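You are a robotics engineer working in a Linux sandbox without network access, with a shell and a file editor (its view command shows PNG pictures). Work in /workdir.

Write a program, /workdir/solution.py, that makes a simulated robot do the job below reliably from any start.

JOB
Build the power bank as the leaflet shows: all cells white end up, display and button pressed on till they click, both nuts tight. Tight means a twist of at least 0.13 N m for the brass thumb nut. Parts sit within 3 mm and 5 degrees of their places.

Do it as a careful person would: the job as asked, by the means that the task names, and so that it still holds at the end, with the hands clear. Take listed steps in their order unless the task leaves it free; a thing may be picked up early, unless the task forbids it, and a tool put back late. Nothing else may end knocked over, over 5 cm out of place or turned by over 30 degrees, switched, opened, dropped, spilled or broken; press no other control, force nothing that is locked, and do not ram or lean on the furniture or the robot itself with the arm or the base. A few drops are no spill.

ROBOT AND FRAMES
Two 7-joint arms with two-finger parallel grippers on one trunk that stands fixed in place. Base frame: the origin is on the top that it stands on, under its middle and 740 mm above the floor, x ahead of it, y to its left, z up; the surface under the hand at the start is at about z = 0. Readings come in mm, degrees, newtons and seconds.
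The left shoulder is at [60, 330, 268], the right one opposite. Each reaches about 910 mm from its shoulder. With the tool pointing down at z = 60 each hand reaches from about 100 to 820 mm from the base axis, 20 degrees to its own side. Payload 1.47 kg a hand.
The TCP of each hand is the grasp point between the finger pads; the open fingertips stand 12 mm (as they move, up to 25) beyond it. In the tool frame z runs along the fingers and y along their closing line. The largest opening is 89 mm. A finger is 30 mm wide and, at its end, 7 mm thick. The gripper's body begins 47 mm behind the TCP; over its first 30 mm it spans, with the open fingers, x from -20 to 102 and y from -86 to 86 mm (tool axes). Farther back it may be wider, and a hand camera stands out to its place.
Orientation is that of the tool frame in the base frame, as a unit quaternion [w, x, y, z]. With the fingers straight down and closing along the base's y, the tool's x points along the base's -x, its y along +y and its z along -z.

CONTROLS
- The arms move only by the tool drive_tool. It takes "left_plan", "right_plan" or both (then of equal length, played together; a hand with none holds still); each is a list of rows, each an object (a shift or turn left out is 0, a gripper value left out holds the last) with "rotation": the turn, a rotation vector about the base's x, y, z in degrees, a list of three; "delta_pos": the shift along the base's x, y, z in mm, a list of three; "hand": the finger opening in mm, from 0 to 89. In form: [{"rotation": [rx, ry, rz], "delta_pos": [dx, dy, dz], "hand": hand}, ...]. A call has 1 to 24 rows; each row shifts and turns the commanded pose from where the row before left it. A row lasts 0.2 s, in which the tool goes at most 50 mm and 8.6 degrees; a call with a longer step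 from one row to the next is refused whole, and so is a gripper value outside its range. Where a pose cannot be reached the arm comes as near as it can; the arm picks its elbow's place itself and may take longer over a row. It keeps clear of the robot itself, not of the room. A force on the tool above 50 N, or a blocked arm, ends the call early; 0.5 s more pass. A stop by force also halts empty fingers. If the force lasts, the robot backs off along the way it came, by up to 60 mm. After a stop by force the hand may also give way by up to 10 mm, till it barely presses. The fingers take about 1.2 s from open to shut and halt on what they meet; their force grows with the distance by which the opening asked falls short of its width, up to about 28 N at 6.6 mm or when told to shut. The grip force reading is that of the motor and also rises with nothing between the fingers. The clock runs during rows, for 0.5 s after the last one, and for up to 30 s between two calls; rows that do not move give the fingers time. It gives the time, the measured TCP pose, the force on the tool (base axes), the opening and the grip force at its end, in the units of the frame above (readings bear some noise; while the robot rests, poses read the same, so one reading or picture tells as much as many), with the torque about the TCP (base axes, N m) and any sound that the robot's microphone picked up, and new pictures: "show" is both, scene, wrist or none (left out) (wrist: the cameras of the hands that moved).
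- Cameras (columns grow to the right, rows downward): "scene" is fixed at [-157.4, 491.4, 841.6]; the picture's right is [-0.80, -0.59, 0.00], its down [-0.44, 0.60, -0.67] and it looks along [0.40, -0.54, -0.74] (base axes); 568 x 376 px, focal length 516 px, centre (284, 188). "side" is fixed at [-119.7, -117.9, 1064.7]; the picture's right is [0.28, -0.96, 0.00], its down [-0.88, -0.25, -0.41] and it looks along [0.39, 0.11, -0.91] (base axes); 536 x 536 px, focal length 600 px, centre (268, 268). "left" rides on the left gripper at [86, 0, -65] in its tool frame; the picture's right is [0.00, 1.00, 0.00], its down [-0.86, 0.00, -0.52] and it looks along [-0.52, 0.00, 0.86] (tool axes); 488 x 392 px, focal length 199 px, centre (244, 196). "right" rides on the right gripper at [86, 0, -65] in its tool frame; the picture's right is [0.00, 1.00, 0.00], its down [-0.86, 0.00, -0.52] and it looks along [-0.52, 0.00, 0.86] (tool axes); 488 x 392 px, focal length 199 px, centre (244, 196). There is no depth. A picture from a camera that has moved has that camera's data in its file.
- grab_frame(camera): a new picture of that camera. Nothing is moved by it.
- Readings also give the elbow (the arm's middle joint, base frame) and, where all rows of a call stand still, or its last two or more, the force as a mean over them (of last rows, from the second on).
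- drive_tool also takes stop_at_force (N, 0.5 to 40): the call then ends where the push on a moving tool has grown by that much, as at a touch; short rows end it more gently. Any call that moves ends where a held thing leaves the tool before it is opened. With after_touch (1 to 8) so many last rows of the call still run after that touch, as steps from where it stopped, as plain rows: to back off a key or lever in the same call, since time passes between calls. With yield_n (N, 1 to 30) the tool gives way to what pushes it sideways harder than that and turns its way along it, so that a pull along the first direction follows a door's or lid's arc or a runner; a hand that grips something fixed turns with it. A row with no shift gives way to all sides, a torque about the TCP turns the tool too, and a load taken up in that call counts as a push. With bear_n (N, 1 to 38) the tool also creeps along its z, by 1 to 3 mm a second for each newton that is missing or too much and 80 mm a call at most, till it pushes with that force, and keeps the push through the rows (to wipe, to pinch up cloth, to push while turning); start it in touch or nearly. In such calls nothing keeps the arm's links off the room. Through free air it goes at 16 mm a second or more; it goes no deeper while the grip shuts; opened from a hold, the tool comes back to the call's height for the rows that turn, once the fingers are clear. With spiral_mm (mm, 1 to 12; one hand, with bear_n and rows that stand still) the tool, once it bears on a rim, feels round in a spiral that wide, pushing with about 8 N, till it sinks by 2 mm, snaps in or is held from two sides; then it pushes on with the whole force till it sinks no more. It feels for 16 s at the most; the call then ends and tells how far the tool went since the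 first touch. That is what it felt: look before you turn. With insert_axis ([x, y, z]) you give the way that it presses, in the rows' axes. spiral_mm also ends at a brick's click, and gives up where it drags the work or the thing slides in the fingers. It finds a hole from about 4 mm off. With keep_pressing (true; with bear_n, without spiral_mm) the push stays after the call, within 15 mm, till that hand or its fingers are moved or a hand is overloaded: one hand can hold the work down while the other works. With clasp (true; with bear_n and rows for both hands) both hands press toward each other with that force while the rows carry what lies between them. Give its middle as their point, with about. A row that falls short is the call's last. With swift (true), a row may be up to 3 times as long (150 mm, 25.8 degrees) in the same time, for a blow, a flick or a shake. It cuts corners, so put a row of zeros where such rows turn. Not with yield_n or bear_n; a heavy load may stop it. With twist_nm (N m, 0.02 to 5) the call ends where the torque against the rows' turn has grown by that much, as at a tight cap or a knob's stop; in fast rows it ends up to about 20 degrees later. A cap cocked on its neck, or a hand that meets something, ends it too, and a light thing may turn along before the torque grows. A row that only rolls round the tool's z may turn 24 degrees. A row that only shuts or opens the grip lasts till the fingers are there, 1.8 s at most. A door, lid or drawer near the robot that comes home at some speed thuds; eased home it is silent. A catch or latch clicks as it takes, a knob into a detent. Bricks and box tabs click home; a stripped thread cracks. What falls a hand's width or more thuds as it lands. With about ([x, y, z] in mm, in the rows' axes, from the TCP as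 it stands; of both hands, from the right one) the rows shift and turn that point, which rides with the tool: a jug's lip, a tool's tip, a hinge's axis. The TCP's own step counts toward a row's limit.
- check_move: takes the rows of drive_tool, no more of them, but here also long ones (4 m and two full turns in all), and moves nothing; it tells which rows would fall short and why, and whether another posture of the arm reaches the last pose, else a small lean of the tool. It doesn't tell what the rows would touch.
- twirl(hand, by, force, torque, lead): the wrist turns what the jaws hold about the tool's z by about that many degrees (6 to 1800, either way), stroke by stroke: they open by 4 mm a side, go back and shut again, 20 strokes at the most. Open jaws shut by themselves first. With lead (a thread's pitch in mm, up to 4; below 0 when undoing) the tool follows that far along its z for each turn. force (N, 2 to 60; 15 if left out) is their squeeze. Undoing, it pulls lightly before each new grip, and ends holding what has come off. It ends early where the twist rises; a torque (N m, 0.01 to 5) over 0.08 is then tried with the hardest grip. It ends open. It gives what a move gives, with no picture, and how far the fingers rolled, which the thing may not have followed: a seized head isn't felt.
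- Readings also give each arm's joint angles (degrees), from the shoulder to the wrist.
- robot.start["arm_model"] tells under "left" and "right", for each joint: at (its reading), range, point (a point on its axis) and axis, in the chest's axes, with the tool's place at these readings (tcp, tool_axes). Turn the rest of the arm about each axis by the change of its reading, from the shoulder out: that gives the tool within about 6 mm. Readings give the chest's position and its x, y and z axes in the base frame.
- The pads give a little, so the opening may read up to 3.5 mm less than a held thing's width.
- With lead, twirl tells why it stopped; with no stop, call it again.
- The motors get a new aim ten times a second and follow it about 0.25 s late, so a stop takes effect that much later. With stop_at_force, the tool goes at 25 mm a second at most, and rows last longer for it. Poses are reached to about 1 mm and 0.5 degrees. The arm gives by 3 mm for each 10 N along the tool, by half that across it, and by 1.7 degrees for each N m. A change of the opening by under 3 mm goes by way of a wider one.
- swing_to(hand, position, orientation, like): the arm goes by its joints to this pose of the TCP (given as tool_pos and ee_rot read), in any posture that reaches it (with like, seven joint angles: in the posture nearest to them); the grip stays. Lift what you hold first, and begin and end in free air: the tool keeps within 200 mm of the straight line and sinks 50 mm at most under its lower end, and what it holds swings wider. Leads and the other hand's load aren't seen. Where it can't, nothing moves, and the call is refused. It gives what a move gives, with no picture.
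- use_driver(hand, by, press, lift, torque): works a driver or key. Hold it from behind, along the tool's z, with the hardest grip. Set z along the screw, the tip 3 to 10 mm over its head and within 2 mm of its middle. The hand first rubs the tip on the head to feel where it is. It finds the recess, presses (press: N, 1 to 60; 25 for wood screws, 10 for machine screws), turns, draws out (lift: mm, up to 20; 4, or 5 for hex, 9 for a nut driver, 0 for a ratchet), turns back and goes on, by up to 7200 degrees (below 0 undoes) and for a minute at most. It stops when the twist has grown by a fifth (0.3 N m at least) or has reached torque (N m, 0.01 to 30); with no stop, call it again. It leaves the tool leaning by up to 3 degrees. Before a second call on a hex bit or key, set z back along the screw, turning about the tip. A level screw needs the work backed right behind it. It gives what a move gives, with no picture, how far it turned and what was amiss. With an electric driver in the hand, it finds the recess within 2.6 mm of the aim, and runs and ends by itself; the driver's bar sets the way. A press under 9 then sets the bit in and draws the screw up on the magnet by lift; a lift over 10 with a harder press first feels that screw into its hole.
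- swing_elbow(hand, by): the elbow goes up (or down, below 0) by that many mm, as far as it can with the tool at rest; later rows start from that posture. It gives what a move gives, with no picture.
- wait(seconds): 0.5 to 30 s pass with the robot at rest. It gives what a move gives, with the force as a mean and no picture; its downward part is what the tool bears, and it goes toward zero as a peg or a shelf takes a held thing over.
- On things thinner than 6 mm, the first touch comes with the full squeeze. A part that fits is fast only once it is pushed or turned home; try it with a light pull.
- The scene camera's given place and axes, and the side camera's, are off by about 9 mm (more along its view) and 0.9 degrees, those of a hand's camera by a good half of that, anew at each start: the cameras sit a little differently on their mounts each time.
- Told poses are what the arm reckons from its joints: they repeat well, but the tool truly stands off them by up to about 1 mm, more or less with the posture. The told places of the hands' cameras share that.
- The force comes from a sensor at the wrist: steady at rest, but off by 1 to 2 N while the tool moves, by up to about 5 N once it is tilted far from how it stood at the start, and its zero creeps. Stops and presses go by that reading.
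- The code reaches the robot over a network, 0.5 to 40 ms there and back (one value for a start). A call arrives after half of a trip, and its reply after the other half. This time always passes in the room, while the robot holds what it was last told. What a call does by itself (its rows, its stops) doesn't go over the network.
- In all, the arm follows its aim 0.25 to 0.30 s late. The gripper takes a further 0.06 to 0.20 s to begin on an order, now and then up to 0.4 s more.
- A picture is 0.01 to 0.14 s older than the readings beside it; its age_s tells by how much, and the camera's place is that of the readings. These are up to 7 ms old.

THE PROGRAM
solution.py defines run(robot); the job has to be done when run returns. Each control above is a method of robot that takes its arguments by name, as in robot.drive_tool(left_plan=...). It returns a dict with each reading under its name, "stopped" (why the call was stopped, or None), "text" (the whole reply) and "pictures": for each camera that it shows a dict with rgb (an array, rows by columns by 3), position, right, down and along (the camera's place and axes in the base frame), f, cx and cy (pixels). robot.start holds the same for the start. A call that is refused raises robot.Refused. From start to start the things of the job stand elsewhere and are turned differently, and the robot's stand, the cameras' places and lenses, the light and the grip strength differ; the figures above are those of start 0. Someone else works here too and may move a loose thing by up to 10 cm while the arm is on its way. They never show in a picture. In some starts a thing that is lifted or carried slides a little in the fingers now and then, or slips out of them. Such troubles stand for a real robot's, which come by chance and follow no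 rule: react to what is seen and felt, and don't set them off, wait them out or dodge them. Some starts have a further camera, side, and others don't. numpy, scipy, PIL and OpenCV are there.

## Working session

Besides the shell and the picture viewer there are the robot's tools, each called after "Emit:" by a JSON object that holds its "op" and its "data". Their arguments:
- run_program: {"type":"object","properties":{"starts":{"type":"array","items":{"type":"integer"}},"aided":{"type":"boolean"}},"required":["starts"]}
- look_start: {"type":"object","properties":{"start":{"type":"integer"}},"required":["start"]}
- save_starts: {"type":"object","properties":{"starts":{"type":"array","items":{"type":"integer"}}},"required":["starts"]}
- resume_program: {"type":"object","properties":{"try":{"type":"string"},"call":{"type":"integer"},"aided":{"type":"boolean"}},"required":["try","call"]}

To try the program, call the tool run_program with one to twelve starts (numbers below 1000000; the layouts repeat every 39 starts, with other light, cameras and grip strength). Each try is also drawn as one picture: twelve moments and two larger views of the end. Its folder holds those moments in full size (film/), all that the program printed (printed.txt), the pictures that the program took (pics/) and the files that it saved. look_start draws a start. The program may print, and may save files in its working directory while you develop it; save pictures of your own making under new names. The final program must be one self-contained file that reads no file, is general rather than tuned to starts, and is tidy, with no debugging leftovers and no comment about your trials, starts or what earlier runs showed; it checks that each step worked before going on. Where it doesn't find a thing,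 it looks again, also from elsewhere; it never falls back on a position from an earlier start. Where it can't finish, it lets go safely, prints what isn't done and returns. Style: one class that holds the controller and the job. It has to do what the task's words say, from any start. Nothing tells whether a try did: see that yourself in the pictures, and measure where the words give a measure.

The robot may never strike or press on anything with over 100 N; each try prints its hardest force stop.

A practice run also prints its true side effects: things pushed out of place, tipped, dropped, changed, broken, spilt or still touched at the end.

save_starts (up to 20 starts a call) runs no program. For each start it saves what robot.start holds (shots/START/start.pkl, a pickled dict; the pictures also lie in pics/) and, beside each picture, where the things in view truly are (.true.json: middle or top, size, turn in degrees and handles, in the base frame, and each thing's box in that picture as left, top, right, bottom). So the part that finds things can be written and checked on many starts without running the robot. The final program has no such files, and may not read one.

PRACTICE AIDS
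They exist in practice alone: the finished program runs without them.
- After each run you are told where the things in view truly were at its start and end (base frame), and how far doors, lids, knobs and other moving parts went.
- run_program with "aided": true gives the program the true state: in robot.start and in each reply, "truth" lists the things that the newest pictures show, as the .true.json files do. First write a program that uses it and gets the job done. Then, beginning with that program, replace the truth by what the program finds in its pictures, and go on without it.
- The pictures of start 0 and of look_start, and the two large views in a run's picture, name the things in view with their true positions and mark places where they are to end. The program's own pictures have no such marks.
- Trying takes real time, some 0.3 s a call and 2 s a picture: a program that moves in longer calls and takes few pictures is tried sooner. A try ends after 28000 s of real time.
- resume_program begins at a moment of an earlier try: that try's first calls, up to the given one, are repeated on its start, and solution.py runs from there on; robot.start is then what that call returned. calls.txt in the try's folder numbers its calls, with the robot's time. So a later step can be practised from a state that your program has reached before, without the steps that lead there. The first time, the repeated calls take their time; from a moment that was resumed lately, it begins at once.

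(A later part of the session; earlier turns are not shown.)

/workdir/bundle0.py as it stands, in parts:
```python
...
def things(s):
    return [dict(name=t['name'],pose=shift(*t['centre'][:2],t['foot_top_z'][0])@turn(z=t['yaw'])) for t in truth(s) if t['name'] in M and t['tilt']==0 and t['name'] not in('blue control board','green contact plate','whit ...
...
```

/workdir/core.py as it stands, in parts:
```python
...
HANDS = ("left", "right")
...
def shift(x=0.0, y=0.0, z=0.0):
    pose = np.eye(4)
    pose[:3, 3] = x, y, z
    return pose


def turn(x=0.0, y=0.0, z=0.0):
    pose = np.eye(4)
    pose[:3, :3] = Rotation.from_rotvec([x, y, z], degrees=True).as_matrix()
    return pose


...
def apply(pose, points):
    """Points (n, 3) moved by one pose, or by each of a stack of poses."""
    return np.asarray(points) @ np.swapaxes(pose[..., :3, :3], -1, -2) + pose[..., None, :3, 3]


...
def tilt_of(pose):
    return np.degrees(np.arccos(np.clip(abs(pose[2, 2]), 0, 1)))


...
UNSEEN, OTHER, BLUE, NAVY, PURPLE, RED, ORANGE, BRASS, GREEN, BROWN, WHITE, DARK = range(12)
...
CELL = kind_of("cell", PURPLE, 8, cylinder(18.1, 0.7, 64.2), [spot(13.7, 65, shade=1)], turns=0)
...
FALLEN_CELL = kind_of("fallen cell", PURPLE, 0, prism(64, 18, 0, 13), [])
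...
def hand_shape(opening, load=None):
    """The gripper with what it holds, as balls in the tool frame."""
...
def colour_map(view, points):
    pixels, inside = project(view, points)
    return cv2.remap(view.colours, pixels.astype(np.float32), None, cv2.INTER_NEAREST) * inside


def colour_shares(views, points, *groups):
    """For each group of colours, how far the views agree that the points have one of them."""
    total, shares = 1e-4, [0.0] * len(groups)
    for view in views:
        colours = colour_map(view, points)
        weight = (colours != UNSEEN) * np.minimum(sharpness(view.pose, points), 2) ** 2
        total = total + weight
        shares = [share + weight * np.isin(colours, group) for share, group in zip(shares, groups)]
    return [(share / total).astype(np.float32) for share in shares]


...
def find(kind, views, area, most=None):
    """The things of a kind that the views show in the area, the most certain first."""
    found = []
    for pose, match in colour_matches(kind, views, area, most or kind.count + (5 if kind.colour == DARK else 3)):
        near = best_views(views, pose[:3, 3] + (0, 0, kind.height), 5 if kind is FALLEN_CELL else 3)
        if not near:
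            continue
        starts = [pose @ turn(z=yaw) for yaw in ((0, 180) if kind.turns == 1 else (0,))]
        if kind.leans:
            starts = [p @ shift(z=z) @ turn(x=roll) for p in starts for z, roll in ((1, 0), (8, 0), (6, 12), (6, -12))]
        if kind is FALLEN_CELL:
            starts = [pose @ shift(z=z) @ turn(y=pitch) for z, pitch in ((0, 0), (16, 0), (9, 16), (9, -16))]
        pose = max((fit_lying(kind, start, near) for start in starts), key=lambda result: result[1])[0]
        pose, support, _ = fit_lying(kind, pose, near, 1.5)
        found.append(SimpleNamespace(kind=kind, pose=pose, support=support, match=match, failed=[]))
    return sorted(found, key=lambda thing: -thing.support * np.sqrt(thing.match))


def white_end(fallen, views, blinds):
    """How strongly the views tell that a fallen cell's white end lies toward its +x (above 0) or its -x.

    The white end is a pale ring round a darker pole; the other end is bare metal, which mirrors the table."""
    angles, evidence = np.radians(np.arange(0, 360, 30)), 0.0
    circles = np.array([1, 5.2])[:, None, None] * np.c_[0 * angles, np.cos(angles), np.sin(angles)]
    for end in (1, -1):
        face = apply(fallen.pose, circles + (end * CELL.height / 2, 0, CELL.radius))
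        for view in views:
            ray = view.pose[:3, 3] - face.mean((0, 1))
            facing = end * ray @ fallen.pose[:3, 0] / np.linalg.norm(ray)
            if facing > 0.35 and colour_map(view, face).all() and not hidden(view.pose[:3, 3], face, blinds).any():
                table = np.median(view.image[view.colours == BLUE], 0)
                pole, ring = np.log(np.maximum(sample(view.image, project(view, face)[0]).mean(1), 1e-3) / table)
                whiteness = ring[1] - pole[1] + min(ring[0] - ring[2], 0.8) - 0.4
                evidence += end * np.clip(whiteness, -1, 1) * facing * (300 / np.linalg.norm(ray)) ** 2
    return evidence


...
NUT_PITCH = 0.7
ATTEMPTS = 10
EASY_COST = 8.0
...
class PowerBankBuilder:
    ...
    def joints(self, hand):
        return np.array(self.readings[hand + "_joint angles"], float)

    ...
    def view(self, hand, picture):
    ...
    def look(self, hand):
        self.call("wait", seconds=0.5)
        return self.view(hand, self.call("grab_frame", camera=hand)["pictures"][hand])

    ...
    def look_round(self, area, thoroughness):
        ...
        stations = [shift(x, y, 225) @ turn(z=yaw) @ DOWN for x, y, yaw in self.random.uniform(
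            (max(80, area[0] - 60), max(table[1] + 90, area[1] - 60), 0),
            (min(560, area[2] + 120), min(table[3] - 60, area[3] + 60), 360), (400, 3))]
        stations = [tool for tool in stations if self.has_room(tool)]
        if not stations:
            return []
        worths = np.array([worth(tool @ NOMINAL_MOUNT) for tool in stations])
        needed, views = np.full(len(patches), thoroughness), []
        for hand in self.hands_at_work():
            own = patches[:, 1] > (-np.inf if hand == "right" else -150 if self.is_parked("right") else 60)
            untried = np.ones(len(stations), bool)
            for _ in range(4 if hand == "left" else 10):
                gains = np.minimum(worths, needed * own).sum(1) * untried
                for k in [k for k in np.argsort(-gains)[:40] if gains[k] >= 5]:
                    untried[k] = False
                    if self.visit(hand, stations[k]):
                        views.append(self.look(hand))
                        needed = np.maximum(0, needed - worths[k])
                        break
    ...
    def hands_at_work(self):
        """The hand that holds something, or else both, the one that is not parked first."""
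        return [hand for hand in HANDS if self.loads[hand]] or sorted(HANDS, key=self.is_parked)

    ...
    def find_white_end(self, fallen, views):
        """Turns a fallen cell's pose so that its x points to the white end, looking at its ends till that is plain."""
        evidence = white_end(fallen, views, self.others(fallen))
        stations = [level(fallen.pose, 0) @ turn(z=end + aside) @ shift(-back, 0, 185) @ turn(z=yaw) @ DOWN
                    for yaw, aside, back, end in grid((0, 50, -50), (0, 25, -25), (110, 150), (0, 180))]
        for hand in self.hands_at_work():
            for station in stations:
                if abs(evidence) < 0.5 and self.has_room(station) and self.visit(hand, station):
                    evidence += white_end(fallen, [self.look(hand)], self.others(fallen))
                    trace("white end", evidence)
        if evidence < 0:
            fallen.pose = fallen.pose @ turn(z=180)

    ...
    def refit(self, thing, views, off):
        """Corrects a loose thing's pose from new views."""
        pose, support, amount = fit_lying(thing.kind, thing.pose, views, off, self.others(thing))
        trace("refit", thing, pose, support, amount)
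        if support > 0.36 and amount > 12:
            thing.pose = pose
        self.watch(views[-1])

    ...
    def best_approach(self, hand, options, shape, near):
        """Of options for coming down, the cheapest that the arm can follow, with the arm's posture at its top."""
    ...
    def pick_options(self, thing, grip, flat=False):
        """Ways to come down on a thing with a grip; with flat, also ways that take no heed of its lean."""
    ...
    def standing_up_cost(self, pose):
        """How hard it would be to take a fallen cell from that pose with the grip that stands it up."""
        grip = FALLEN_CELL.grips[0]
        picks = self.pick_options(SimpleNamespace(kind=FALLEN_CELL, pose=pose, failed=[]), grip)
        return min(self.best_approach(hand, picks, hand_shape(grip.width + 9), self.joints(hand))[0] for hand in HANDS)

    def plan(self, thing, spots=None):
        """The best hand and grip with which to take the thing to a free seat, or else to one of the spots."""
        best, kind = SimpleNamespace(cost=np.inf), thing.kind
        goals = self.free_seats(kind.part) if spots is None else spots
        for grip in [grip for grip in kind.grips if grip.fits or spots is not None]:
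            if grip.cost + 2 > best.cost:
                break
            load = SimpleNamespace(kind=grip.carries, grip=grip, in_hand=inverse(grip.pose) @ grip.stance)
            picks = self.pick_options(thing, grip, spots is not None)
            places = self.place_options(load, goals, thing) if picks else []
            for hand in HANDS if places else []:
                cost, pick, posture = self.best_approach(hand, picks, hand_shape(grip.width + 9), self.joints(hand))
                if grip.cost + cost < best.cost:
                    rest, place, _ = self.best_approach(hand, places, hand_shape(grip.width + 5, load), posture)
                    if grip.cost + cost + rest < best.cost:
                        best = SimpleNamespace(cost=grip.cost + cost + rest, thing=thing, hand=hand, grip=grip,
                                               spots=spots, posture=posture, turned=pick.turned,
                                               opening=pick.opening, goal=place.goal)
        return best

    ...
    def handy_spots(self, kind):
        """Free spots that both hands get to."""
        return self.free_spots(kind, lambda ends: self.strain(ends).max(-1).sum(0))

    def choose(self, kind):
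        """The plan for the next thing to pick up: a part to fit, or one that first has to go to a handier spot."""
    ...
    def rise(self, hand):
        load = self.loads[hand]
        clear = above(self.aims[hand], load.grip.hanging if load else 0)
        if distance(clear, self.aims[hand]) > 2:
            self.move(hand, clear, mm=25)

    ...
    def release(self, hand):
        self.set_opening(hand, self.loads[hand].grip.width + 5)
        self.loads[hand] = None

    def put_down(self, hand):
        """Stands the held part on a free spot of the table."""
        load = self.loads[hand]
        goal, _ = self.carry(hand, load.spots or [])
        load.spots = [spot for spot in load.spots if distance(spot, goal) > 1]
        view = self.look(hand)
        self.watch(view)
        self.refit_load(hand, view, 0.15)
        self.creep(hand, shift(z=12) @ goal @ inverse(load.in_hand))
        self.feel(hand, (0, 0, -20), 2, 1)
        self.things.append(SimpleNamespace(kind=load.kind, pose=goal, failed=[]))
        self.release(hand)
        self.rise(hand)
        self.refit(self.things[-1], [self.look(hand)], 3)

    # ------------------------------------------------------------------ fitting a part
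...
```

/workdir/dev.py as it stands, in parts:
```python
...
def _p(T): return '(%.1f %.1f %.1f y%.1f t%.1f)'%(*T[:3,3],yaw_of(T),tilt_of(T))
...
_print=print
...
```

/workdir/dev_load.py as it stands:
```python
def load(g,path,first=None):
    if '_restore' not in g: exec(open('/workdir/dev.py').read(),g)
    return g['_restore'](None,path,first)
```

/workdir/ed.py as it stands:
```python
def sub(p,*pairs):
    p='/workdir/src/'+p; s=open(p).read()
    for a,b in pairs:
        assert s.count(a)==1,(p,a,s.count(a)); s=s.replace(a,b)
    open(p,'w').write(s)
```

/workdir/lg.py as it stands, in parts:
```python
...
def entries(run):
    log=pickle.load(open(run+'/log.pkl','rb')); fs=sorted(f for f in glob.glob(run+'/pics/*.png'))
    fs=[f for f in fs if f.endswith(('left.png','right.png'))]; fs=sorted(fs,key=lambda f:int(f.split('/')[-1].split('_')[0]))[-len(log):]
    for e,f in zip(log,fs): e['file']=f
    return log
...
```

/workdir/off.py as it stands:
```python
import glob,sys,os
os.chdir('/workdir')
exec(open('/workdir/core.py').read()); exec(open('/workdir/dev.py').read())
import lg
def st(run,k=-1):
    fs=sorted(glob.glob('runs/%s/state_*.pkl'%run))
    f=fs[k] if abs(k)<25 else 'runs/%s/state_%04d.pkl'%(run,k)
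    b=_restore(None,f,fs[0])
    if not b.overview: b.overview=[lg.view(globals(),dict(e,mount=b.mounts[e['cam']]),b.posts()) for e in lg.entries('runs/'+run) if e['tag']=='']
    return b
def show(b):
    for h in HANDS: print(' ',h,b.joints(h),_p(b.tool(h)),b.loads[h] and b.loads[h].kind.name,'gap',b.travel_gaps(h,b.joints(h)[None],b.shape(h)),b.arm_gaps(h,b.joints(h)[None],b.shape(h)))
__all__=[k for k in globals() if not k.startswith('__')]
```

```bash
cd /workdir; export OMP_NUM_THREADS=1; cat > we7.py <<'E'
from off import *
from off import _print,_p
CASES=(('044_start31',shift(239.7,-629.6)@turn(z=28.7),35,53),('044_start28',shift(400.7,100.8)@turn(z=195.9),36,97),('044_start37',shift(459.8,-648.8)@turn(z=166.8),35,56),('044_start37',shift(189.9,220.1)@turn(z=270.5),114,120),
('051_start396',shift(254,13,21)@turn(z=85.1)@turn(y=-4),190,235),('051_start400',shift(253.6,230.5,16)@turn(z=90.4),437,470))
N='UNSEEN OTHER BLUE NAVY PURPLE RED ORANGE BRASS GREEN BROWN WHITE DARK'.split()
for run,pose,a,z in CASES:
    for e in lg.entries('runs/'+run):
        if a<=e['n']<=z:
            v=lg.view(globals(),e,[])
            w=white_end(SimpleNamespace(pose=pose),[v],[])
            if not w: continue
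            end=np.sign((v.pose[:3,3]-pose[:3,3])@pose[:3,0])
            pts=apply(pose,[(end*(32.5+d),0,0) for d in (3,6,10,15)])
            _print(run[-3:],e['n'],'end',end,'%.2f'%w,[N[c] for c in colour_map(v,pts[None])[0]])
E
python3 we7.py; grep -n "white end\|found fallen" runs/04[5-9]_start*/trace.txt runs/051*/trace.txt | cut -c1-150
```

```text
t31 41 end 1.0 0.58 ['BLUE', 'BLUE', 'BLUE', 'BLUE']
t31 44 end 1.0 0.57 ['BLUE', 'BLUE', 'BLUE', 'BLUE']
t31 53 end 1.0 2.59 ['BLUE', 'BLUE', 'BLUE', 'BLUE']
t28 42 end 1.0 0.60 ['BLUE', 'BLUE', 'BLUE', 'BLUE']
t28 45 end 1.0 0.59 ['BLUE', 'BLUE', 'BLUE', 'BLUE']
t28 49 end 1.0 0.51 ['BLUE', 'BLUE', 'BLUE', 'BLUE']
t28 52 end -1.0 0.23 ['BLUE', 'BLUE', 'BLUE', 'BLUE']
t28 55 end 1.0 0.51 ['BLUE', 'BLUE', 'BLUE', 'BLUE']
t28 58 end -1.0 0.33 ['BLUE', 'BLUE', 'BLUE', 'BLUE']
t28 61 end 1.0 0.51 ['BLUE', 'BLUE', 'BLUE', 'BLUE']
t28 64 end 1.0 0.48 ['BLUE', 'BLUE', 'BLUE', 'BLUE']
t28 68 end 1.0 0.23 ['BLUE', 'BLUE', 'BLUE', 'BLUE']
t28 71 end -1.0 0.18 ['BLUE', 'BLUE', 'BLUE', 'BLUE']
t28 74 end 1.0 0.53 ['BLUE', 'BLUE', 'BLUE', 'BLUE']
t28 84 end 1.0 0.38 ['BLUE', 'BLUE', 'BLUE', 'BLUE']
t28 87 end -1.0 0.15 ['BLUE', 'BLUE', 'BLUE', 'BLUE']
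t28 90 end 1.0 0.59 ['BLUE', 'BLUE', 'BLUE', 'BLUE']
t28 93 end -1.0 0.38 ['BLUE', 'BLUE', 'BLUE', 'BLUE']
t28 97 end 1.0 0.18 ['BLUE', 'BLUE', 'BLUE', 'BLUE']
t37 41 end 1.0 0.44 ['BLUE', 'BLUE', 'BLUE', 'BLUE']
t37 44 end 1.0 0.46 ['BLUE', 'BLUE', 'BLUE', 'BLUE']
t37 48 end -1.0 0.18 ['BLUE', 'BLUE', 'BLUE', 'BLUE']
t37 51 end -1.0 0.28 ['BLUE', 'BLUE', 'BLUE', 'BLUE']
t37 56 end 1.0 0.20 ['BLUE', 'BLUE', 'BLUE', 'BLUE']
t37 120 end 1.0 0.12 ['BLUE', 'BLUE', 'BLUE', 'BLUE']
396 193 end 1.0 0.17 ['OTHER', 'BLUE', 'BLUE', 'BLUE']
396 220 end -1.0 -0.40 ['BROWN', 'BROWN', 'BROWN', 'DARK']
400 447 end -1.0 0.21 ['BROWN', 'BROWN', 'BROWN', 'BROWN']
400 450 end 1.0 0.13 ['OTHER', 'NAVY', 'OTHER', 'BROWN']
400 453 end -1.0 -0.19 ['BROWN', 'BROWN', 'BROWN', 'BROWN']
400 456 end -1.0 -0.09 ['BROWN', 'BROWN', 'BROWN', 'BROWN']
400 459 end -1.0 -0.02 ['BROWN', 'BROWN', 'BROWN', 'BROWN']
400 463 end -1.0 -0.17 ['BROWN', 'BROWN', 'BROWN', 'BROWN']
400 466 end 1.0 0.31 ['BROWN', 'DARK', 'NAVY', 'BROWN']
400 469 end -1.0 0.09 ['BROWN', 'BROWN', 'BROWN', 'BROWN']
runs/051_start396/trace.txt:96:  found fallen cell (255.4 14.4 20.9 y85.1 t3.7) 0.40 0.80
runs/051_start396/trace.txt:97:  white end -1.18
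runs/051_start400/trace.txt:204:  found fallen cell (253.6 231.0 16.0 y90.4 t0.0) 0.61 0.85
runs/051_start400/trace.txt:205:  white end 0.31
runs/051_start400/trace.txt:206:  white end 0.43
runs/051_start400/trace.txt:207:  white end 0.32
runs/051_start400/trace.txt:208:  white end 0.24
runs/051_start400/trace.txt:209:  white end 0.28
runs/051_start400/trace.txt:211:  white end 0.13
runs/051_start400/trace.txt:212:  white end 0.44
runs/051_start400/trace.txt:213:  white end 0.59
```

```bash
cd /workdir; export OMP_NUM_THREADS=1; python3 - <<'E'
from ed import sub
sub('40_finding.py',
('''    The white end is a pale ring round a darker pole; the other end is bare metal, which mirrors the table."""''',
 '''    The white end is a pale ring round a darker pole. The other end is bare metal, which mirrors what lies before
    it, so an end only counts where that is the blue table."""'''),
('''        for view in views:
            ray = view.pose[:3, 3] - face.mean((0, 1))
''','''        before = apply(fallen.pose, [[(end * (CELL.height / 2 + mm), 0, 0) for mm in (4, 9)]])
        for view in [view for view in views if (colour_map(view, before) == BLUE).all()]:
            ray = view.pose[:3, 3] - face.mean((0, 1))
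'''))
sub('60_seeing.py',
('''        for hand in self.hands_at_work():
            for station in stations:
                if abs(evidence) < 0.5 and''','''        for hand in self.hands_at_work() if fallen.pose[2, 3] < 3 else []:
            for station in stations:
                if abs(evidence) < 0.8 and'''),
('''        if evidence < 0:
            fallen.pose''','''        fallen.ends_known = abs(evidence) > 0.4
        if evidence < 0:
            fallen.pose'''))
sub('70_handling.py',
('''        """The best hand and grip with which to take the thing to a free seat, or else to one of the spots."""
''','''        """The best hand and grip with which to take the thing to a free seat, or else to one of the spots.

        A fallen cell is only stood up once its ends are told apart; till then it is moved as it lies."""
'''),
('''        for grip in [grip for grip in kind.grips if grip.fits or spots is not None]:
''','''        grips = [grip for grip in kind.grips if grip.carries is kind or thing.ends_known]
        for grip in [grip for grip in grips if grip.fits or spots is not None]:
'''),
('''        self.things.append(SimpleNamespace(kind=load.kind, pose=goal, failed=[]))
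        self.release(hand)
        self.rise(hand)
        self.refit(self.things[-1], [self.look(hand)], 3)
''','''        thing = SimpleNamespace(kind=load.kind, pose=goal, failed=[], ends_known=False)
        self.things.append(thing)
        self.release(hand)
        self.rise(hand)
        views = [self.look(hand)]
        self.refit(thing, views, 3)
        if thing.kind is FALLEN_CELL:
            self.find_white_end(thing, views)
'''))
sub('40_finding.py',('''match=match, failed=[]))''','''match=match, failed=[], ends_known=False))'''))
sub('50_motion.py',('ATTEMPTS = 10','ATTEMPTS = 14'))
E
./build.sh exp_run.py; python3 we7.py | tail -14; awk 'length>120' core.py | grep -v trace; sed -n 90,175p runs/051_start396/trace.txt | cut -c1-170; ls runs/051_start396/state* runs/051_start400/state*
```

```text
2053 solution.py
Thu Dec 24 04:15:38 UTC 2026
t28 71 end -1.0 0.18 ['BLUE', 'BLUE', 'BLUE', 'BLUE']
t28 74 end 1.0 0.53 ['BLUE', 'BLUE', 'BLUE', 'BLUE']
t28 84 end 1.0 0.38 ['BLUE', 'BLUE', 'BLUE', 'BLUE']
t28 87 end -1.0 0.15 ['BLUE', 'BLUE', 'BLUE', 'BLUE']
t28 90 end 1.0 0.59 ['BLUE', 'BLUE', 'BLUE', 'BLUE']
t28 93 end -1.0 0.38 ['BLUE', 'BLUE', 'BLUE', 'BLUE']
t28 97 end 1.0 0.18 ['BLUE', 'BLUE', 'BLUE', 'BLUE']
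t37 41 end 1.0 0.44 ['BLUE', 'BLUE', 'BLUE', 'BLUE']
t37 44 end 1.0 0.46 ['BLUE', 'BLUE', 'BLUE', 'BLUE']
t37 48 end -1.0 0.18 ['BLUE', 'BLUE', 'BLUE', 'BLUE']
t37 51 end -1.0 0.28 ['BLUE', 'BLUE', 'BLUE', 'BLUE']
t37 56 end 1.0 0.20 ['BLUE', 'BLUE', 'BLUE', 'BLUE']
t37 120 end 1.0 0.12 ['BLUE', 'BLUE', 'BLUE', 'BLUE']
396 193 end 1.0 0.17 ['OTHER', 'BLUE', 'BLUE', 'BLUE']
  refit cell (256.0 -32.3 -0.1 y-3.1 t0.0) [0.27 -0.03 -0.06|0.00 0.00 0.00] 0.45/119
  down [ 0.33  0.13 -0.5 ]
  grip -0.5 17.9 [ 0.2 -0.1 -0.3]
  STOP 209 drive_tool stopped in row 8 (right hand): the held thing left the tool; the commanded pose is now the measured one
!! Trouble: stopped in row 8 (right hand): the held thing left the tool; the commanded pose is now the measured one.
  search cell [  95.9 -192.2  415.9  127.8]
  found fallen cell (255.4 14.4 20.9 y85.1 t3.7) 0.40 0.80
  white end -1.18
  plan cell right 0.98 27.2 0.0 18.2 None
  refit cell (306.0 16.6 -0.0 y3.7 t0.0) [0.59 -0.51 0.00|0.00 0.00 0.00] 0.48/46
  refit cell (305.4 16.6 -0.1 y3.7 t0.0) [-0.60 0.10 -0.05|0.00 0.00 0.00] 0.47/119
  down [ 0.18  0.18 -0.24]
  grip -0.24 17.9 [ 0.1 -0.1 -0.4]
  load [1.24 0.32 0.20|0.14 0.15 0.00] now [1.13 0.32 -77.16|0.22 0.24 0.10] 0.67/83
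  assembly base (171.2 71.5 0.2 y-135.0 t0.0) [-0.10 -0.06 0.24|-0.00 0.00 0.07] 0.59/521
  assembly base (171.2 71.5 0.2 y-135.0 t0.0) [-0.00 0.00 0.24|-0.00 0.00 -0.00] 0.59/520
  load [-0.29 -0.25 0.05|-0.11 0.07 -0.00] now [0.84 0.07 -77.11|0.11 0.31 0.10] 0.57/83
  assembly base (171.2 71.5 0.8 y-135.0 t0.0) [-0.01 -0.04 0.83|-0.00 0.00 -0.01] 0.62/910
  assembly base (171.0 71.6 0.8 y-135.0 t0.0) [0.09 -0.12 0.80|-0.00 0.00 0.00] 0.68/422
  assembly base (171.2 71.8 0.7 y-135.1 t0.0) [-0.16 -0.15 0.66|0.00 -0.00 -0.11] 0.66/553
(-0.3 0.2)(0.3 -0.5)(-0.0 -0.3)  lower 27 26.84 [ 0.  0. -1.]
  lower 5.0 6.94 [ 0.1 -0.1 -0.1]
  assembly base (171.0 71.5 0.8 y-135.0 t0.0) [0.12 -0.09 0.83|0.00 0.00 0.05] 0.63/509
  seated cell (186.2 71.6 9.5 y105.0 t0.0) [-0.03 -0.34 1.46|-0.03 0.01 0.00] 0.51/59
== checkpoint cell call 254 t 444.5
--- cell 254 444.5 cpu 78
  plan cell right 1.63 27.2 0.0 18.2 None
  refit cell (305.8 -33.6 0.0 y5.5 t0.0) [0.34 -0.79 -0.01|0.00 0.00 -0.00] 0.45/46
  refit cell (305.4 -33.5 0.0 y5.5 t0.0) [-0.31 0.15 -0.04|0.00 0.00 0.00] 0.45/120
  down [-0.05  0.28  0.5 ]
  grip 0.5 17.9 [-0.1 -0.1 -0.5]
  load [1.41 -0.24 0.11|0.17 0.08 -0.00] now [1.29 -0.23 -77.58|-0.07 -0.02 0.16] 0.38/82
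  assembly base (171.1 71.9 0.2 y-134.9 t0.0) [-0.34 -0.21 0.23|0.00 -0.00 0.13] 0.44/510
  assembly base (171.1 71.9 0.2 y-134.9 t0.0) [0.00 0.01 0.23|0.00 -0.00 -0.01] 0.44/511
  load [-0.26 -0.06 0.12|0.07 0.15 -0.00] now [1.04 -0.30 -77.46|0.01 0.13 0.16] 0.46/81
  assembly base (171.0 71.9 0.6 y-134.9 t0.0) [0.08 -0.03 0.62|0.00 0.00 -0.06] 0.49/948
  assembly base (170.9 71.9 0.5 y-135.0 t0.0) [0.06 -0.09 0.53|0.00 0.00 -0.07] 0.55/450
  assembly base (170.9 72.0 0.6 y-135.1 t0.0) [-0.06 -0.17 0.58|0.00 -0.00 -0.17] 0.52/555
(-0.1 -0.1)  lower 27 26.26 [-0.1  0.3 -0.7]
  lower 5.0 7.76 [0.1 0.  0.2]
  assembly base (170.8 71.8 0.4 y-134.9 t0.0) [0.19 -0.05 0.38|0.00 0.00 0.00] 0.57/568
  seated cell (156.3 42.3 9.1 y-179.9 t0.1) [-0.29 -0.30 1.06|0.09 -0.06 -0.00] 0.57/58
== checkpoint cell call 286 t 489.1
--- cell 286 489.1 cpu 82
  plan cell right 1.86 27.2 0.0 18.2 None
  refit cell (255.8 -82.3 -0.3 y-4.4 t0.0) [0.11 0.95 0.01|0.00 0.00 -0.00] 0.46/46
  refit cell (255.7 -82.4 -0.3 y-4.4 t0.0) [-0.07 -0.19 0.05|0.00 0.00 0.00] 0.51/119
  down [-0.19  0.03  1.08]
  grip 1.08 17.9 [ 0.2 -0.1 -0.2]
  load [0.34 -0.16 0.25|-0.10 0.29 -0.00] now [-0.01 -0.16 -77.92|-0.12 0.40 -0.05] 0.49/83
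  assembly base (171.1 71.8 0.1 y-134.9 t0.0) [-0.20 0.09 0.11|0.00 -0.00 -0.03] 0.37/563
  assembly base (171.1 71.8 0.1 y-135.0 t0.0) [0.00 0.05 0.06|0.00 -0.00 -0.05] 0.38/584
  load [-0.30 0.10 -0.01|0.03 0.22 0.00] now [-0.31 -0.06 -77.93|-0.09 0.62 -0.05] 0.49/83
  slid? 0.49 0.61 [-5.43 -0.01 2.24|-0.00 3.46 -0.00]
  assembly base (170.9 71.8 0.2 y-134.9 t0.0) [0.14 -0.12 0.20|0.00 -0.00 -0.01] 0.40/1036
  assembly base (170.7 71.8 -0.1 y-135.0 t0.0) [0.14 -0.05 -0.13|0.00 -0.00 -0.03] 0.47/407
  assembly base (171.0 71.9 0.4 y-135.0 t0.0) [-0.10 0.05 0.37|-0.00 -0.00 -0.07] 0.47/508
(-0.3 -0.2)(0.6 0.3)(0.5 0.5)(-0.3 0.6)(0.1 0.1)  lower 27 26.61 [ 0.1  0.1 -0.7]
  lower 5.0 7.71 [0.1 0.  0.2]
  assembly base (171.2 71.8 0.2 y-135.0 t0.0) [-0.18 0.27 0.17|0.00 -0.00 -0.02] 0.50/591
  seated cell (171.5 57.0 8.9 y-135.0 t0.1) [-0.21 0.16 0.91|0.01 -0.05 -0.01] 0.55/56
== checkpoint cell call 322 t 538.0
--- cell 322 538.0 cpu 85
  plan cell right 3.11 27.2 0.0 18.2 None
  refit cell (305.9 -82.7 -0.2 y1.1 t0.0) [0.33 0.58 0.01|0.00 0.00 0.00] 0.56/47
  refit cell (305.6 -82.3 0.1 y1.1 t0.0) [-0.32 0.36 0.25|0.00 0.00 0.00] 0.63/119
  down [ 0.03  0.43 -0.07]
  grip -0.07 17.9 [ 0.1  0.2 -0.2]
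  load [0.59 0.17 -0.04|-0.04 0.03 0.00] now [0.39 0.17 -77.27|-0.07 0.14 -0.08] 0.47/83
  assembly base (171.2 71.6 -0.2 y-135.0 t0.0) [0.09 0.13 -0.21|0.00 -0.00 -0.04] 0.48/579
  assembly base (171.2 71.6 -0.2 y-135.0 t0.0) [0.01 0.01 -0.22|0.00 -0.00 -0.01] 0.47/602
  load [-0.45 0.14 0.02|-0.20 -0.90 -0.00] now [-0.06 0.30 -77.25|-0.27 -0.76 -0.08] 0.40/88
  assembly base (171.1 71.8 -0.1 y-135.1 t0.0) [-0.06 -0.16 -0.11|0.00 -0.00 -0.06] 0.43/1142
  assembly base (170.9 71.9 -0.2 y-135.2 t0.0) [0.07 -0.21 -0.24|0.00 -0.00 -0.12] 0.43/506
  assembly base (171.2 72.0 0.3 y-135.1 t0.0) [-0.17 -0.11 0.26|0.00 -0.00 -0.00] 0.45/409
(0.4 -0.2)(0.3 -0.4)(-0.3 -0.2)  lower 27 26.8 [ 0.1  0.1 -0.8]
  lower 5.0 12.4 [0.2 0.  0.1]
  assembly base (170.6 71.7 -0.1 y-135.0 t0.0) [0.40 -0.37 -0.14|-0.00 -0.00 0.06] 0.42/571
  seated cell (185.6 101.7 7.7 y180.0 t0.1) [-0.18 -0.28 -0.30|0.05 -0.04 -0.00] 0.44/52
== checkpoint cell call 356 t 586.0
--- cell 356 586.0 cpu 90
  plan cell right 4.5 27.2 0.0 18.2 None
  refit cell (386.0 34.3 -0.0 y1.3 t0.0) [0.72 0.39 -0.02|0.00 0.00 0.00] 0.38/61
  refit cell (385.5 34.7 0.1 y1.3 t0.0) [-0.44 0.43 0.09|0.00 0.00 0.00] 0.58/152
  down [-0.05  0.19  0.43]
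  grip 0.43 17.9 [0.4 0.3 0. ]
runs/051_start396/state_0000.pkl
runs/051_start396/state_0070.pkl
runs/051_start396/state_0127.pkl
runs/051_start396/state_0193.pkl
runs/051_start396/state_0254.pkl
runs/051_start396/state_0286.pkl
runs/051_start396/state_0322.pkl
runs/051_start396/state_0356.pkl
runs/051_start396/state_0389.pkl
runs/051_start396/state_0448.pkl
runs/051_start396/state_0500.pkl
runs/051_start396/state_0571.pkl
runs/051_start396/state_0624.pkl
runs/051_start396/state_0664.pkl
runs/051_start396/state_0703.pkl
runs/051_start396/state_0738.pkl
runs/051_start396/state_0771.pkl
runs/051_start396/state_0804.pkl
runs/051_start396/state_0842.pkl
runs/051_start396/state_0900.pkl
runs/051_start396/state_0940.pkl
runs/051_start396/state_0976.pkl
runs/051_start400/state_0000.pkl
runs/051_start400/state_0101.pkl
runs/051_start400/state_0138.pkl
runs/051_start400/state_0222.pkl
runs/051_start400/state_0255.pkl
runs/051_start400/state_0287.pkl
runs/051_start400/state_0319.pkl
runs/051_start400/state_0352.pkl
runs/051_start400/state_0387.pkl
runs/051_start400/state_0420.pkl
runs/051_start400/state_0503.pkl
runs/051_start400/state_0568.pkl
runs/051_start400/state_0603.pkl
runs/051_start400/state_0639.pkl
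runs/051_start400/state_0675.pkl
runs/051_start400/state_0711.pkl
runs/051_start400/state_0742.pkl
runs/051_start400/state_0828.pkl
runs/051_start400/state_0862.pkl
runs/051_start400/state_0920.pkl
runs/051_start400/state_0956.pkl
runs/051_start400/state_0994.pkl
```

```bash
cd /workdir; export OMP_NUM_THREADS=1; cat > t_fl.py <<'E'
from off import *
from off import _print,_p
import time
for run,k in (('051_start396',500),('051_start400',503)):
    b=st(run,k)
    for t in b.things: t.ends_known=False
    f=[t for t in b.things if t.kind is FALLEN_CELL][0]
    t0=time.time(); plan=b.choose(CELL)
    _print(run,_p(f.pose),plan.thing.kind.name,plan.hand,round(plan.cost,1),round(tilt_of(plan.grip.pose)),plan.grip.carries.name,_p(plan.goal),round(time.time()-t0,1))
    f.pose=plan.goal
    for yaw in (0,180):
        f.pose=plan.goal@turn(z=yaw); f.ends_known=True
        t0=time.time(); p=b.choose(CELL)
        _print('   ',yaw,p.thing.kind.name,p.hand,round(p.cost,1),round(tilt_of(p.grip.pose)),p.grip.carries.name,_p(p.goal),round(time.time()-t0,1))
E
python3 t_fl.py
```

```text
051_start396 (255.4 14.4 20.9 y-94.9 t3.7) fallen cell right 25.5 0 fallen cell (470.0 40.0 0.0 y-150.0 t0.0) 8.2
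    0 fallen cell left 9.0 45 cell (180.0 -50.0 0.0 y180.0 t0.0) 13.9
    180 fallen cell right 25.1 0 fallen cell (320.0 80.0 0.0 y-30.0 t0.0) 11.1
051_start400 (253.6 231.0 16.0 y90.4 t0.0) control board right 54.9 0 control board (310.0 -180.0 0.0 y150.0 t0.0) 17.4
    0 fallen cell right 50.8 42 fallen cell (240.0 -80.0 0.0 y120.0 t0.0) 17.6
    180 fallen cell right 44.4 35 fallen cell (240.0 -80.0 0.0 y120.0 t0.0) 18.1
```

```bash
cd /workdir; export OMP_NUM_THREADS=1; cat > t_fl.py <<'E'
from off import *
from off import _print,_p
import time
for run,k in (('051_start396',500),('051_start400',503)):
    b=st(run,k)
    for t in b.things: t.ends_known=False
    f=[t for t in b.things if t.kind is FALLEN_CELL][0]
    _print([(t.kind.name,t.pose[:2,3].round().tolist()) for t in b.things+b.built[:1]])
    spots=b.handy_spots(FALLEN_CELL)
    for s in spots: _print(_p(s),[round(b.standing_up_cost(s@turn(z=y)),1) for y in range(0,360,30)])
    for g in FALLEN_CELL.grips[:40]:
        picks=b.pick_options(f,g,True)
        if picks: _print(g.carries.name,round(g.cost,1),round(tilt_of(g.pose)),g.pose[:3,3].round(),[round(p.cost,1) for p in picks],[round(b.best_approach(h,picks,hand_shape(g.width+9),b.joints(h))[0],1) for h in HANDS])
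    p=b.plan(f,spots); _print(p.cost)
E
python3 t_fl.py; sed -n 200,260p runs/051_start400/trace.txt | cut -c1-150
```

```text
[('thumb nut', [342.0, -519.0]), ('cell cap', [386.0, -388.0]), ('case', [423.0, -218.0]), ('lid', [488.0, -89.0]), ('button', [382.0, -457.0]), ('spacer', [500.0, -407.0]), ('thumb nut', [504.0, -443.0]), ('tray', [397.0, 161.0]), ('display', [293.0, -283.0]), ('control board', [385.0, -81.0]), ('spacer', [209.0, -149.0]), ('rack', [279.0, -58.0]), ('fallen cell', [255.0, 14.0]), ('base', [171.0, 72.0])]
(470.0 40.0 0.0 y30.0 t0.0) [inf, np.float64(9.1), np.float64(5.5), np.float64(6.9), np.float64(4.4), np.float64(2.4), np.float64(2.4), np.float64(2.1), np.float64(2.8), np.float64(5.0), inf, inf]
(490.0 70.0 0.0 y105.0 t0.0) [np.float64(5.4), np.float64(2.9), np.float64(2.4), np.float64(1.9), np.float64(2.3), np.float64(2.7), np.float64(2.8), inf, inf, inf, inf, inf]
(180.0 -50.0 0.0 y120.0 t0.0) [inf, inf, inf, np.float64(16.0), inf, inf, np.float64(5.1), np.float64(3.0), np.float64(3.1), np.float64(3.3), inf, inf]
(490.0 110.0 0.0 y90.0 t0.0) [np.float64(9.4), np.float64(6.8), inf, inf, np.float64(5.3), np.float64(2.1), np.float64(2.8), inf, inf, inf, inf, inf]
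cell 0.0 45 [21.  0. 30.] [np.float64(1.7), np.float64(7.2)] [np.float64(4.2), np.float64(10.8)]
cell 1.0 52 [24.  0. 29.] [np.float64(1.9), np.float64(7.3)] [inf, np.float64(12.0)]
cell 1.1 45 [31.  0. 30.] [np.float64(1.4), np.float64(7.2)] [np.float64(4.5), np.float64(10.7)]
cell 1.7 45 [ 6.  0. 30.] [np.float64(2.4), np.float64(7.2)] [np.float64(4.8), np.float64(11.1)]
cell 2.1 52 [34.  0. 29.] [np.float64(1.5), np.float64(7.3)] [inf, np.float64(11.5)]
cell 2.7 52 [ 9.  0. 29.] [np.float64(2.6), np.float64(7.3)] [inf, np.float64(11.6)]
fallen cell 12.0 0 [ 0.  0. 28.] [np.float64(1.9), np.float64(5.7)] [np.float64(3.7), np.float64(2.5)]
fallen cell 12.0 0 [ 0.  0. 28.] [np.float64(1.9), np.float64(5.7)] [np.float64(5.5), np.float64(5.1)]
fallen cell 13.5 20 [-1.  0. 31.] [np.float64(1.6), np.float64(6.3)] [np.float64(3.8), np.float64(2.6)]
fallen cell 13.5 20 [ 1. -0. 31.] [np.float64(2.0), np.float64(6.3)] [np.float64(7.1), np.float64(5.1)]
fallen cell 14.4 0 [22.  0. 28.] [np.float64(1.1), np.float64(5.7)] [np.float64(2.8), np.float64(1.7)]
fallen cell 14.4 0 [22.  0. 28.] [np.float64(1.1), np.float64(5.7)] [np.float64(4.6), np.float64(4.0)]
fallen cell 14.4 0 [-22.   0.  28.] [np.float64(2.3), np.float64(5.7)] [np.float64(4.2), np.float64(2.9)]
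fallen cell 14.4 0 [-22.   0.  28.] [np.float64(2.3), np.float64(5.7)] [np.float64(5.9), np.float64(5.7)]
fallen cell 14.5 35 [ 6.  0. 31.] [np.float64(1.9), np.float64(6.9)] [np.float64(4.3), np.float64(6.0)]
fallen cell 14.5 35 [-6.  0. 31.] [np.float64(2.4), np.float64(6.9)] [np.float64(10.5), np.float64(5.3)]
fallen cell 15.0 25 [-2.  0. 31.] [np.float64(2.1), np.float64(6.5)] [np.float64(5.9), np.float64(2.9)]
fallen cell 15.0 25 [ 2. -0. 31.] [np.float64(1.7), np.float64(6.5)] [np.float64(5.1), np.float64(4.0)]
fallen cell 15.5 35 [-6.  0. 31.] [np.float64(2.4), np.float64(6.9)] [np.float64(8.5), np.float64(3.4)]
fallen cell 15.5 35 [ 6. -0. 31.] [np.float64(1.9), np.float64(6.9)] [np.float64(5.3), np.float64(6.2)]
fallen cell 15.9 20 [21.  0. 31.] [np.float64(0.8), np.float64(6.3)] [np.float64(3.1), np.float64(1.8)]
fallen cell 15.9 20 [23. -0. 31.] [np.float64(1.1), np.float64(6.3)] [np.float64(5.6), np.float64(4.1)]
fallen cell 15.9 20 [-23.   0.  31.] [np.float64(2.5), np.float64(6.3)] [np.float64(4.5), np.float64(3.5)]
fallen cell 15.9 20 [-21.  -0.  31.] [np.float64(2.5), np.float64(5.7)] [np.float64(8.1), np.float64(5.4)]
fallen cell 16.9 35 [28.  0. 31.] [np.float64(1.1), np.float64(6.9)] [np.float64(3.4), np.float64(5.9)]
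fallen cell 16.9 35 [16.  0. 31.] [np.float64(1.4), np.float64(6.9)] [np.float64(9.2), np.float64(4.3)]
fallen cell 16.9 35 [-16.   0.  31.] [np.float64(3.0), np.float64(6.9)] [np.float64(5.4), np.float64(6.3)]
fallen cell 16.9 35 [-28.   0.  31.] [np.float64(10.2)] [np.float64(18.1), np.float64(13.1)]
fallen cell 17.0 42 [ 9.  0. 31.] [np.float64(2.1), np.float64(7.1)] [np.float64(4.5), np.float64(9.8)]
fallen cell 17.0 42 [-9.  0. 31.] [np.float64(7.0), np.float64(7.3)] [np.float64(15.8), np.float64(10.1)]
fallen cell 17.0 42 [-9.  0. 31.] [np.float64(7.0), np.float64(7.3)] [np.float64(13.9), np.float64(8.5)]
fallen cell 17.0 42 [ 9. -0. 31.] [np.float64(2.1), np.float64(7.1)] [np.float64(5.5), np.float64(10.1)]
fallen cell 17.4 25 [20.  0. 31.] [np.float64(1.2), np.float64(6.5)] [np.float64(4.5), np.float64(2.0)]
fallen cell 17.4 25 [24. -0. 31.] [np.float64(0.9), np.float64(6.5)] [np.float64(4.3), np.float64(3.5)]
fallen cell 17.4 25 [-24.   0.  31.] [np.float64(2.6), np.float64(5.9)] [np.float64(6.9), np.float64(3.4)]
fallen cell 17.4 25 [-20.  -0.  31.] [np.float64(2.7), np.float64(6.5)] [np.float64(6.1), np.float64(5.0)]
fallen cell 17.5 50 [13.  0. 29.] [np.float64(2.3), np.float64(7.3)] [np.float64(4.8), np.float64(11.3)]
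fallen cell 17.9 35 [16.  0. 31.] [np.float64(1.4), np.float64(6.9)] [np.float64(7.0), np.float64(2.4)]
fallen cell 17.9 35 [28. -0. 31.] [np.float64(1.1), np.float64(6.9)] [np.float64(4.5), np.float64(6.6)]
17.49899291246884
[('lid', [416.0, 189.0]), ('thumb nut', [418.0, -178.0]), ('case', [423.0, -57.0]), ('thumb nut', [389.0, -229.0]), ('spacer', [252.0, -257.0]), ('cell cap', [180.0, 3.0]), ('control board', [312.0, 73.0]), ('button', [278.0, -218.0]), ('rack', [228.0, 192.0]), ('spacer', [78.0, -102.0]), ('tray', [346.0, 398.0]), ('fallen cell', [254.0, 231.0]), ('base', [307.0, -75.0])]
(330.0 -200.0 0.0 y105.0 t0.0) [inf, inf, np.float64(7.7), inf, inf, inf, inf, inf, inf, inf, inf, inf]
(350.0 -170.0 0.0 y30.0 t0.0) [inf, inf, inf, inf, inf, inf, inf, inf, inf, inf, inf, inf]
(240.0 -80.0 0.0 y120.0 t0.0) [np.float64(15.0), inf, np.float64(11.4), inf, inf, inf, inf, inf, inf, inf, inf, inf]
(460.0 80.0 0.0 y90.0 t0.0) [inf, np.float64(5.4), inf, np.float64(4.4), inf, inf, inf, inf, inf, inf, inf, inf]
cell 0.0 45 [21.  0. 30.] [np.float64(7.4)] [np.float64(21.5), inf]
cell 1.1 45 [31.  0. 30.] [np.float64(7.4)] [np.float64(15.1), inf]
cell 1.7 45 [ 6.  0. 30.] [np.float64(7.4)] [np.float64(21.0), inf]
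fallen cell 12.0 0 [ 0.  0. 28.] [np.float64(5.4)] [np.float64(12.1), np.float64(10.7)]
fallen cell 12.0 0 [ 0.  0. 28.] [np.float64(5.4)] [np.float64(13.5), np.float64(7.2)]
fallen cell 13.5 20 [-1.  0. 31.] [np.float64(6.3)] [np.float64(15.6), inf]
fallen cell 13.5 20 [ 1. -0. 31.] [np.float64(6.3)] [np.float64(11.8), np.float64(8.1)]
fallen cell 14.4 0 [22.  0. 28.] [np.float64(5.4)] [np.float64(15.2), np.float64(10.6)]
fallen cell 14.4 0 [22.  0. 28.] [np.float64(5.4)] [np.float64(15.2), np.float64(7.2)]
fallen cell 14.4 0 [-22.   0.  28.] [np.float64(5.4)] [np.float64(11.5), np.float64(10.4)]
fallen cell 14.4 0 [-22.   0.  28.] [np.float64(5.4)] [np.float64(12.5), np.float64(7.2)]
fallen cell 14.5 35 [ 6.  0. 31.] [np.float64(7.0)] [np.float64(16.2), inf]
fallen cell 14.5 35 [-6.  0. 31.] [np.float64(7.0)] [np.float64(11.5), np.float64(8.6)]
fallen cell 15.0 25 [-2.  0. 31.] [np.float64(6.5)] [np.float64(9.6), np.float64(11.2)]
fallen cell 15.0 25 [ 2. -0. 31.] [np.float64(6.5)] [np.float64(15.7), inf]
fallen cell 15.5 35 [-6.  0. 31.] [np.float64(7.0)] [np.float64(8.9), np.float64(11.6)]
fallen cell 15.5 35 [ 6. -0. 31.] [np.float64(7.0)] [np.float64(18.4), inf]
fallen cell 15.9 20 [21.  0. 31.] [np.float64(6.3)] [np.float64(15.7), inf]
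fallen cell 15.9 20 [23. -0. 31.] [np.float64(6.3)] [np.float64(12.5), np.float64(8.1)]
fallen cell 15.9 20 [-23.   0.  31.] [np.float64(6.3)] [np.float64(15.6), np.float64(12.4)]
fallen cell 15.9 20 [-21.  -0.  31.] [np.float64(6.3)] [np.float64(11.1), np.float64(8.0)]
fallen cell 16.9 35 [28.  0. 31.] [np.float64(7.0)] [np.float64(16.2), inf]
fallen cell 16.9 35 [16.  0. 31.] [np.float64(7.0)] [np.float64(11.2), np.float64(8.6)]
fallen cell 16.9 35 [-16.   0.  31.] [np.float64(7.0)] [np.float64(16.4), inf]
fallen cell 16.9 35 [-28.   0.  31.] [np.float64(7.0)] [np.float64(11.8), np.float64(8.6)]
fallen cell 17.0 42 [ 9.  0. 31.] [np.float64(7.3)] [np.float64(16.5), inf]
fallen cell 17.0 42 [-9.  0. 31.] [np.float64(7.3)] [np.float64(11.7), np.float64(13.6)]
fallen cell 17.0 42 [-9.  0. 31.] [np.float64(7.3)] [np.float64(9.1), np.float64(14.3)]
fallen cell 17.0 42 [ 9. -0. 31.] [np.float64(7.3)] [np.float64(17.7), inf]
fallen cell 17.4 25 [20.  0. 31.] [np.float64(6.5)] [np.float64(10.4), np.float64(11.3)]
fallen cell 17.4 25 [24. -0. 31.] [np.float64(6.5)] [np.float64(15.8), inf]
fallen cell 17.4 25 [-24.   0.  31.] [np.float64(6.5)] [np.float64(8.8), np.float64(11.2)]
fallen cell 17.4 25 [-20.  -0.  31.] [np.float64(6.5)] [np.float64(15.8), inf]
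fallen cell 17.9 35 [16.  0. 31.] [np.float64(7.0)] [np.float64(9.0), np.float64(11.6)]
fallen cell 17.9 35 [28. -0. 31.] [np.float64(7.0)] [np.float64(16.9), inf]
49.34815025989594
  grip -0.21 17.9 [0.  0.2 0.3]
  STOP 436 drive_tool stopped in row 8 (right hand): the held thing left the tool; the commanded pose is now the measured one
!! Trouble: stopped in row 8 (right hand): the held thing left the tool; the commanded pose is now the measured one.
  search cell [ 93.9 107.5 413.9 427.5]
  found fallen cell (253.6 231.0 16.0 y90.4 t0.0) 0.61 0.85
  white end 0.31
  white end 0.43
  white end 0.32
  white end 0.24
  white end 0.28
  OFF 460 [ 10.  -2.  -6. 112.   2.  50.  42.] [ 27.  -2. -22. 112.   2.  50.  43.]
  white end 0.13
  white end 0.44
  white end 0.59
  plan cell right 8.26 27.2 0.0 18.2 None
  refit cell (237.9 333.2 -0.1 y8.7 t0.0) [-0.61 0.06 -0.02|0.00 0.00 0.00] 0.56/60
  refit cell (237.8 333.1 -0.2 y8.7 t0.0) [-0.11 -0.07 -0.07|0.00 0.00 0.00] 0.68/152
  down [ 0.76 -0.19  0.57]
  grip 0.57 17.9 [0.4 0.3 0.5]
  load [0.34 0.16 -0.01|0.11 -0.03 -0.00] now [-0.16 0.16 -77.77|0.16 0.12 0.08] 0.72/82
  assembly base (307.1 -75.0 0.4 y115.3 t0.0) [-0.16 -0.06 0.42|0.00 -0.00 -0.05] 0.45/653
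  assembly base (307.1 -75.0 0.4 y115.3 t0.0) [0.01 -0.01 0.44|0.00 0.00 -0.01] 0.45/644
  load [-0.26 0.07 0.08|0.03 0.15 -0.00] now [-0.42 0.23 -77.69|0.19 0.27 0.08] 0.72/81
  assembly base (307.0 -74.6 0.5 y115.0 t0.0) [0.39 -0.08 0.45|0.00 0.00 -0.28] 0.47/1272
  assembly base (307.0 -74.6 0.5 y114.9 t0.0) [0.10 0.01 0.50|0.00 0.00 -0.11] 0.55/617
  assembly base (307.1 -74.7 0.1 y115.1 t0.0) [-0.12 -0.09 0.09|0.00 -0.00 0.07] 0.31/310
(0.3 0.3)(-0.0 0.7)(-0.2 0.1)  lower 27 26.82 [ 0.1  0.1 -0.3]
  lower 22.0 21.52 [ 0.2  0.1 -0.4]
  assembly base (306.8 -74.8 0.5 y114.9 t0.0) [-0.06 0.30 0.50|0.00 0.00 -0.19] 0.52/697
  seated cell (310.2 -108.0 8.7 y-20.1 t0.0) [-0.19 -0.23 0.70|0.03 -0.02 0.01] 0.68/58
== checkpoint cell call 503 t 821.5
--- cell 503 821.5 cpu 156
  plan fallen cell left 23.11 27.2 45.0 18.2 [240. -80.]
  refit cell (254.0 230.8 16.0 y90.1 t0.0) [-0.20 -0.38 0.00|0.00 0.00 -0.34] 0.44/45
  refit cell (253.5 229.8 16.0 y90.7 t0.0) [-0.95 0.51 0.00|0.00 0.00 0.64] 0.58/117
  down [-0.27  0.94  1.16]
  grip 1.16 17.9 [ 0.8  0.4 -0.2]
  load [-0.30 -0.23 -0.15|0.02 -0.12 -0.00] now [-30.04 -0.35 -60.95|-0.15 44.87 0.10] 0.72/53
  refit cell (461.2 79.8 -0.0 y45.0 t0.0) [0.71 -0.92 -0.00|0.00 0.00 0.00] 0.76/95
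  plan cell left 4.57 27.2 0.0 18.2 None
  refit cell (460.7 79.5 -0.0 y45.0 t0.0) [-0.57 0.11 -0.01|0.00 0.00 -0.00] 0.60/57
  refit cell (460.9 79.6 0.0 y45.0 t0.0) [0.22 -0.11 0.04|0.00 0.00 -0.00] 0.69/146
  down [ 0.8   0.1  -0.13]
  grip -0.13 18.5 [ 0.6  0.  -0.2]
  load [0.18 0.25 0.08|0.18 0.05 0.00] now [-0.17 0.25 -76.99|0.13 -0.05 -0.10] 0.65/84
  assembly base (306.9 -75.0 0.1 y115.0 t0.0) [-0.22 -0.10 0.05|0.00 -0.00 0.12] 0.43/641
  assembly base (306.9 -75.0 0.1 y115.0 t0.0) [0.00 -0.00 0.06|0.00 -0.00 0.01] 0.43/644
  load [0.01 -0.01 0.06|0.09 -0.06 0.00] now [-0.16 0.24 -76.94|0.21 -0.11 -0.10] 0.71/82
  assembly base (306.9 -74.9 0.3 y114.9 t0.0) [0.06 0.02 0.33|0.00 -0.00 -0.13] 0.48/1125
  assembly base (306.9 -74.9 0.3 y114.8 t0.0) [0.05 -0.04 0.30|0.00 -0.00 -0.10] 0.57/480
  assembly base (307.0 -74.8 0.1 y114.9 t0.0) [0.05 -0.17 0.12|0.00 -0.00 0.03] 0.27/256
(0.4 0.0)(0.5 -0.5)(0.3 -0.9)(-0.0 -0.1)  lower 27 26.64 [ 0.4  0.1 -0.8]
  lower 22.0 21.74 [ 0.7  0.  -0.8]
  assembly base (306.7 -75.1 0.5 y114.9 t0.0) [-0.03 0.25 0.50|0.00 0.00 0.04] 0.57/681
  seated cell (301.8 -89.2 8.4 y9.9 t0.0) [0.16 -0.22 0.43|0.01 0.04 -0.00] 0.76/54
== checkpoint cell call 568 t 947.0
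--- cell cap 568 947.0 cpu 184
  plan cell cap left 3.9 54 0.0 45 None
  refit cap (180.2 3.5 -0.2 y11.2 t0.0) [0.27 0.19 -0.05|0.00 0.00 -0.12] 0.82/268
  refit cap (180.3 3.6 -0.2 y11.2 t0.0) [0.18 0.06 -0.01|0.00 0.00 0.02] 0.83/561
  down [-0.06  0.11 -0.25]
```

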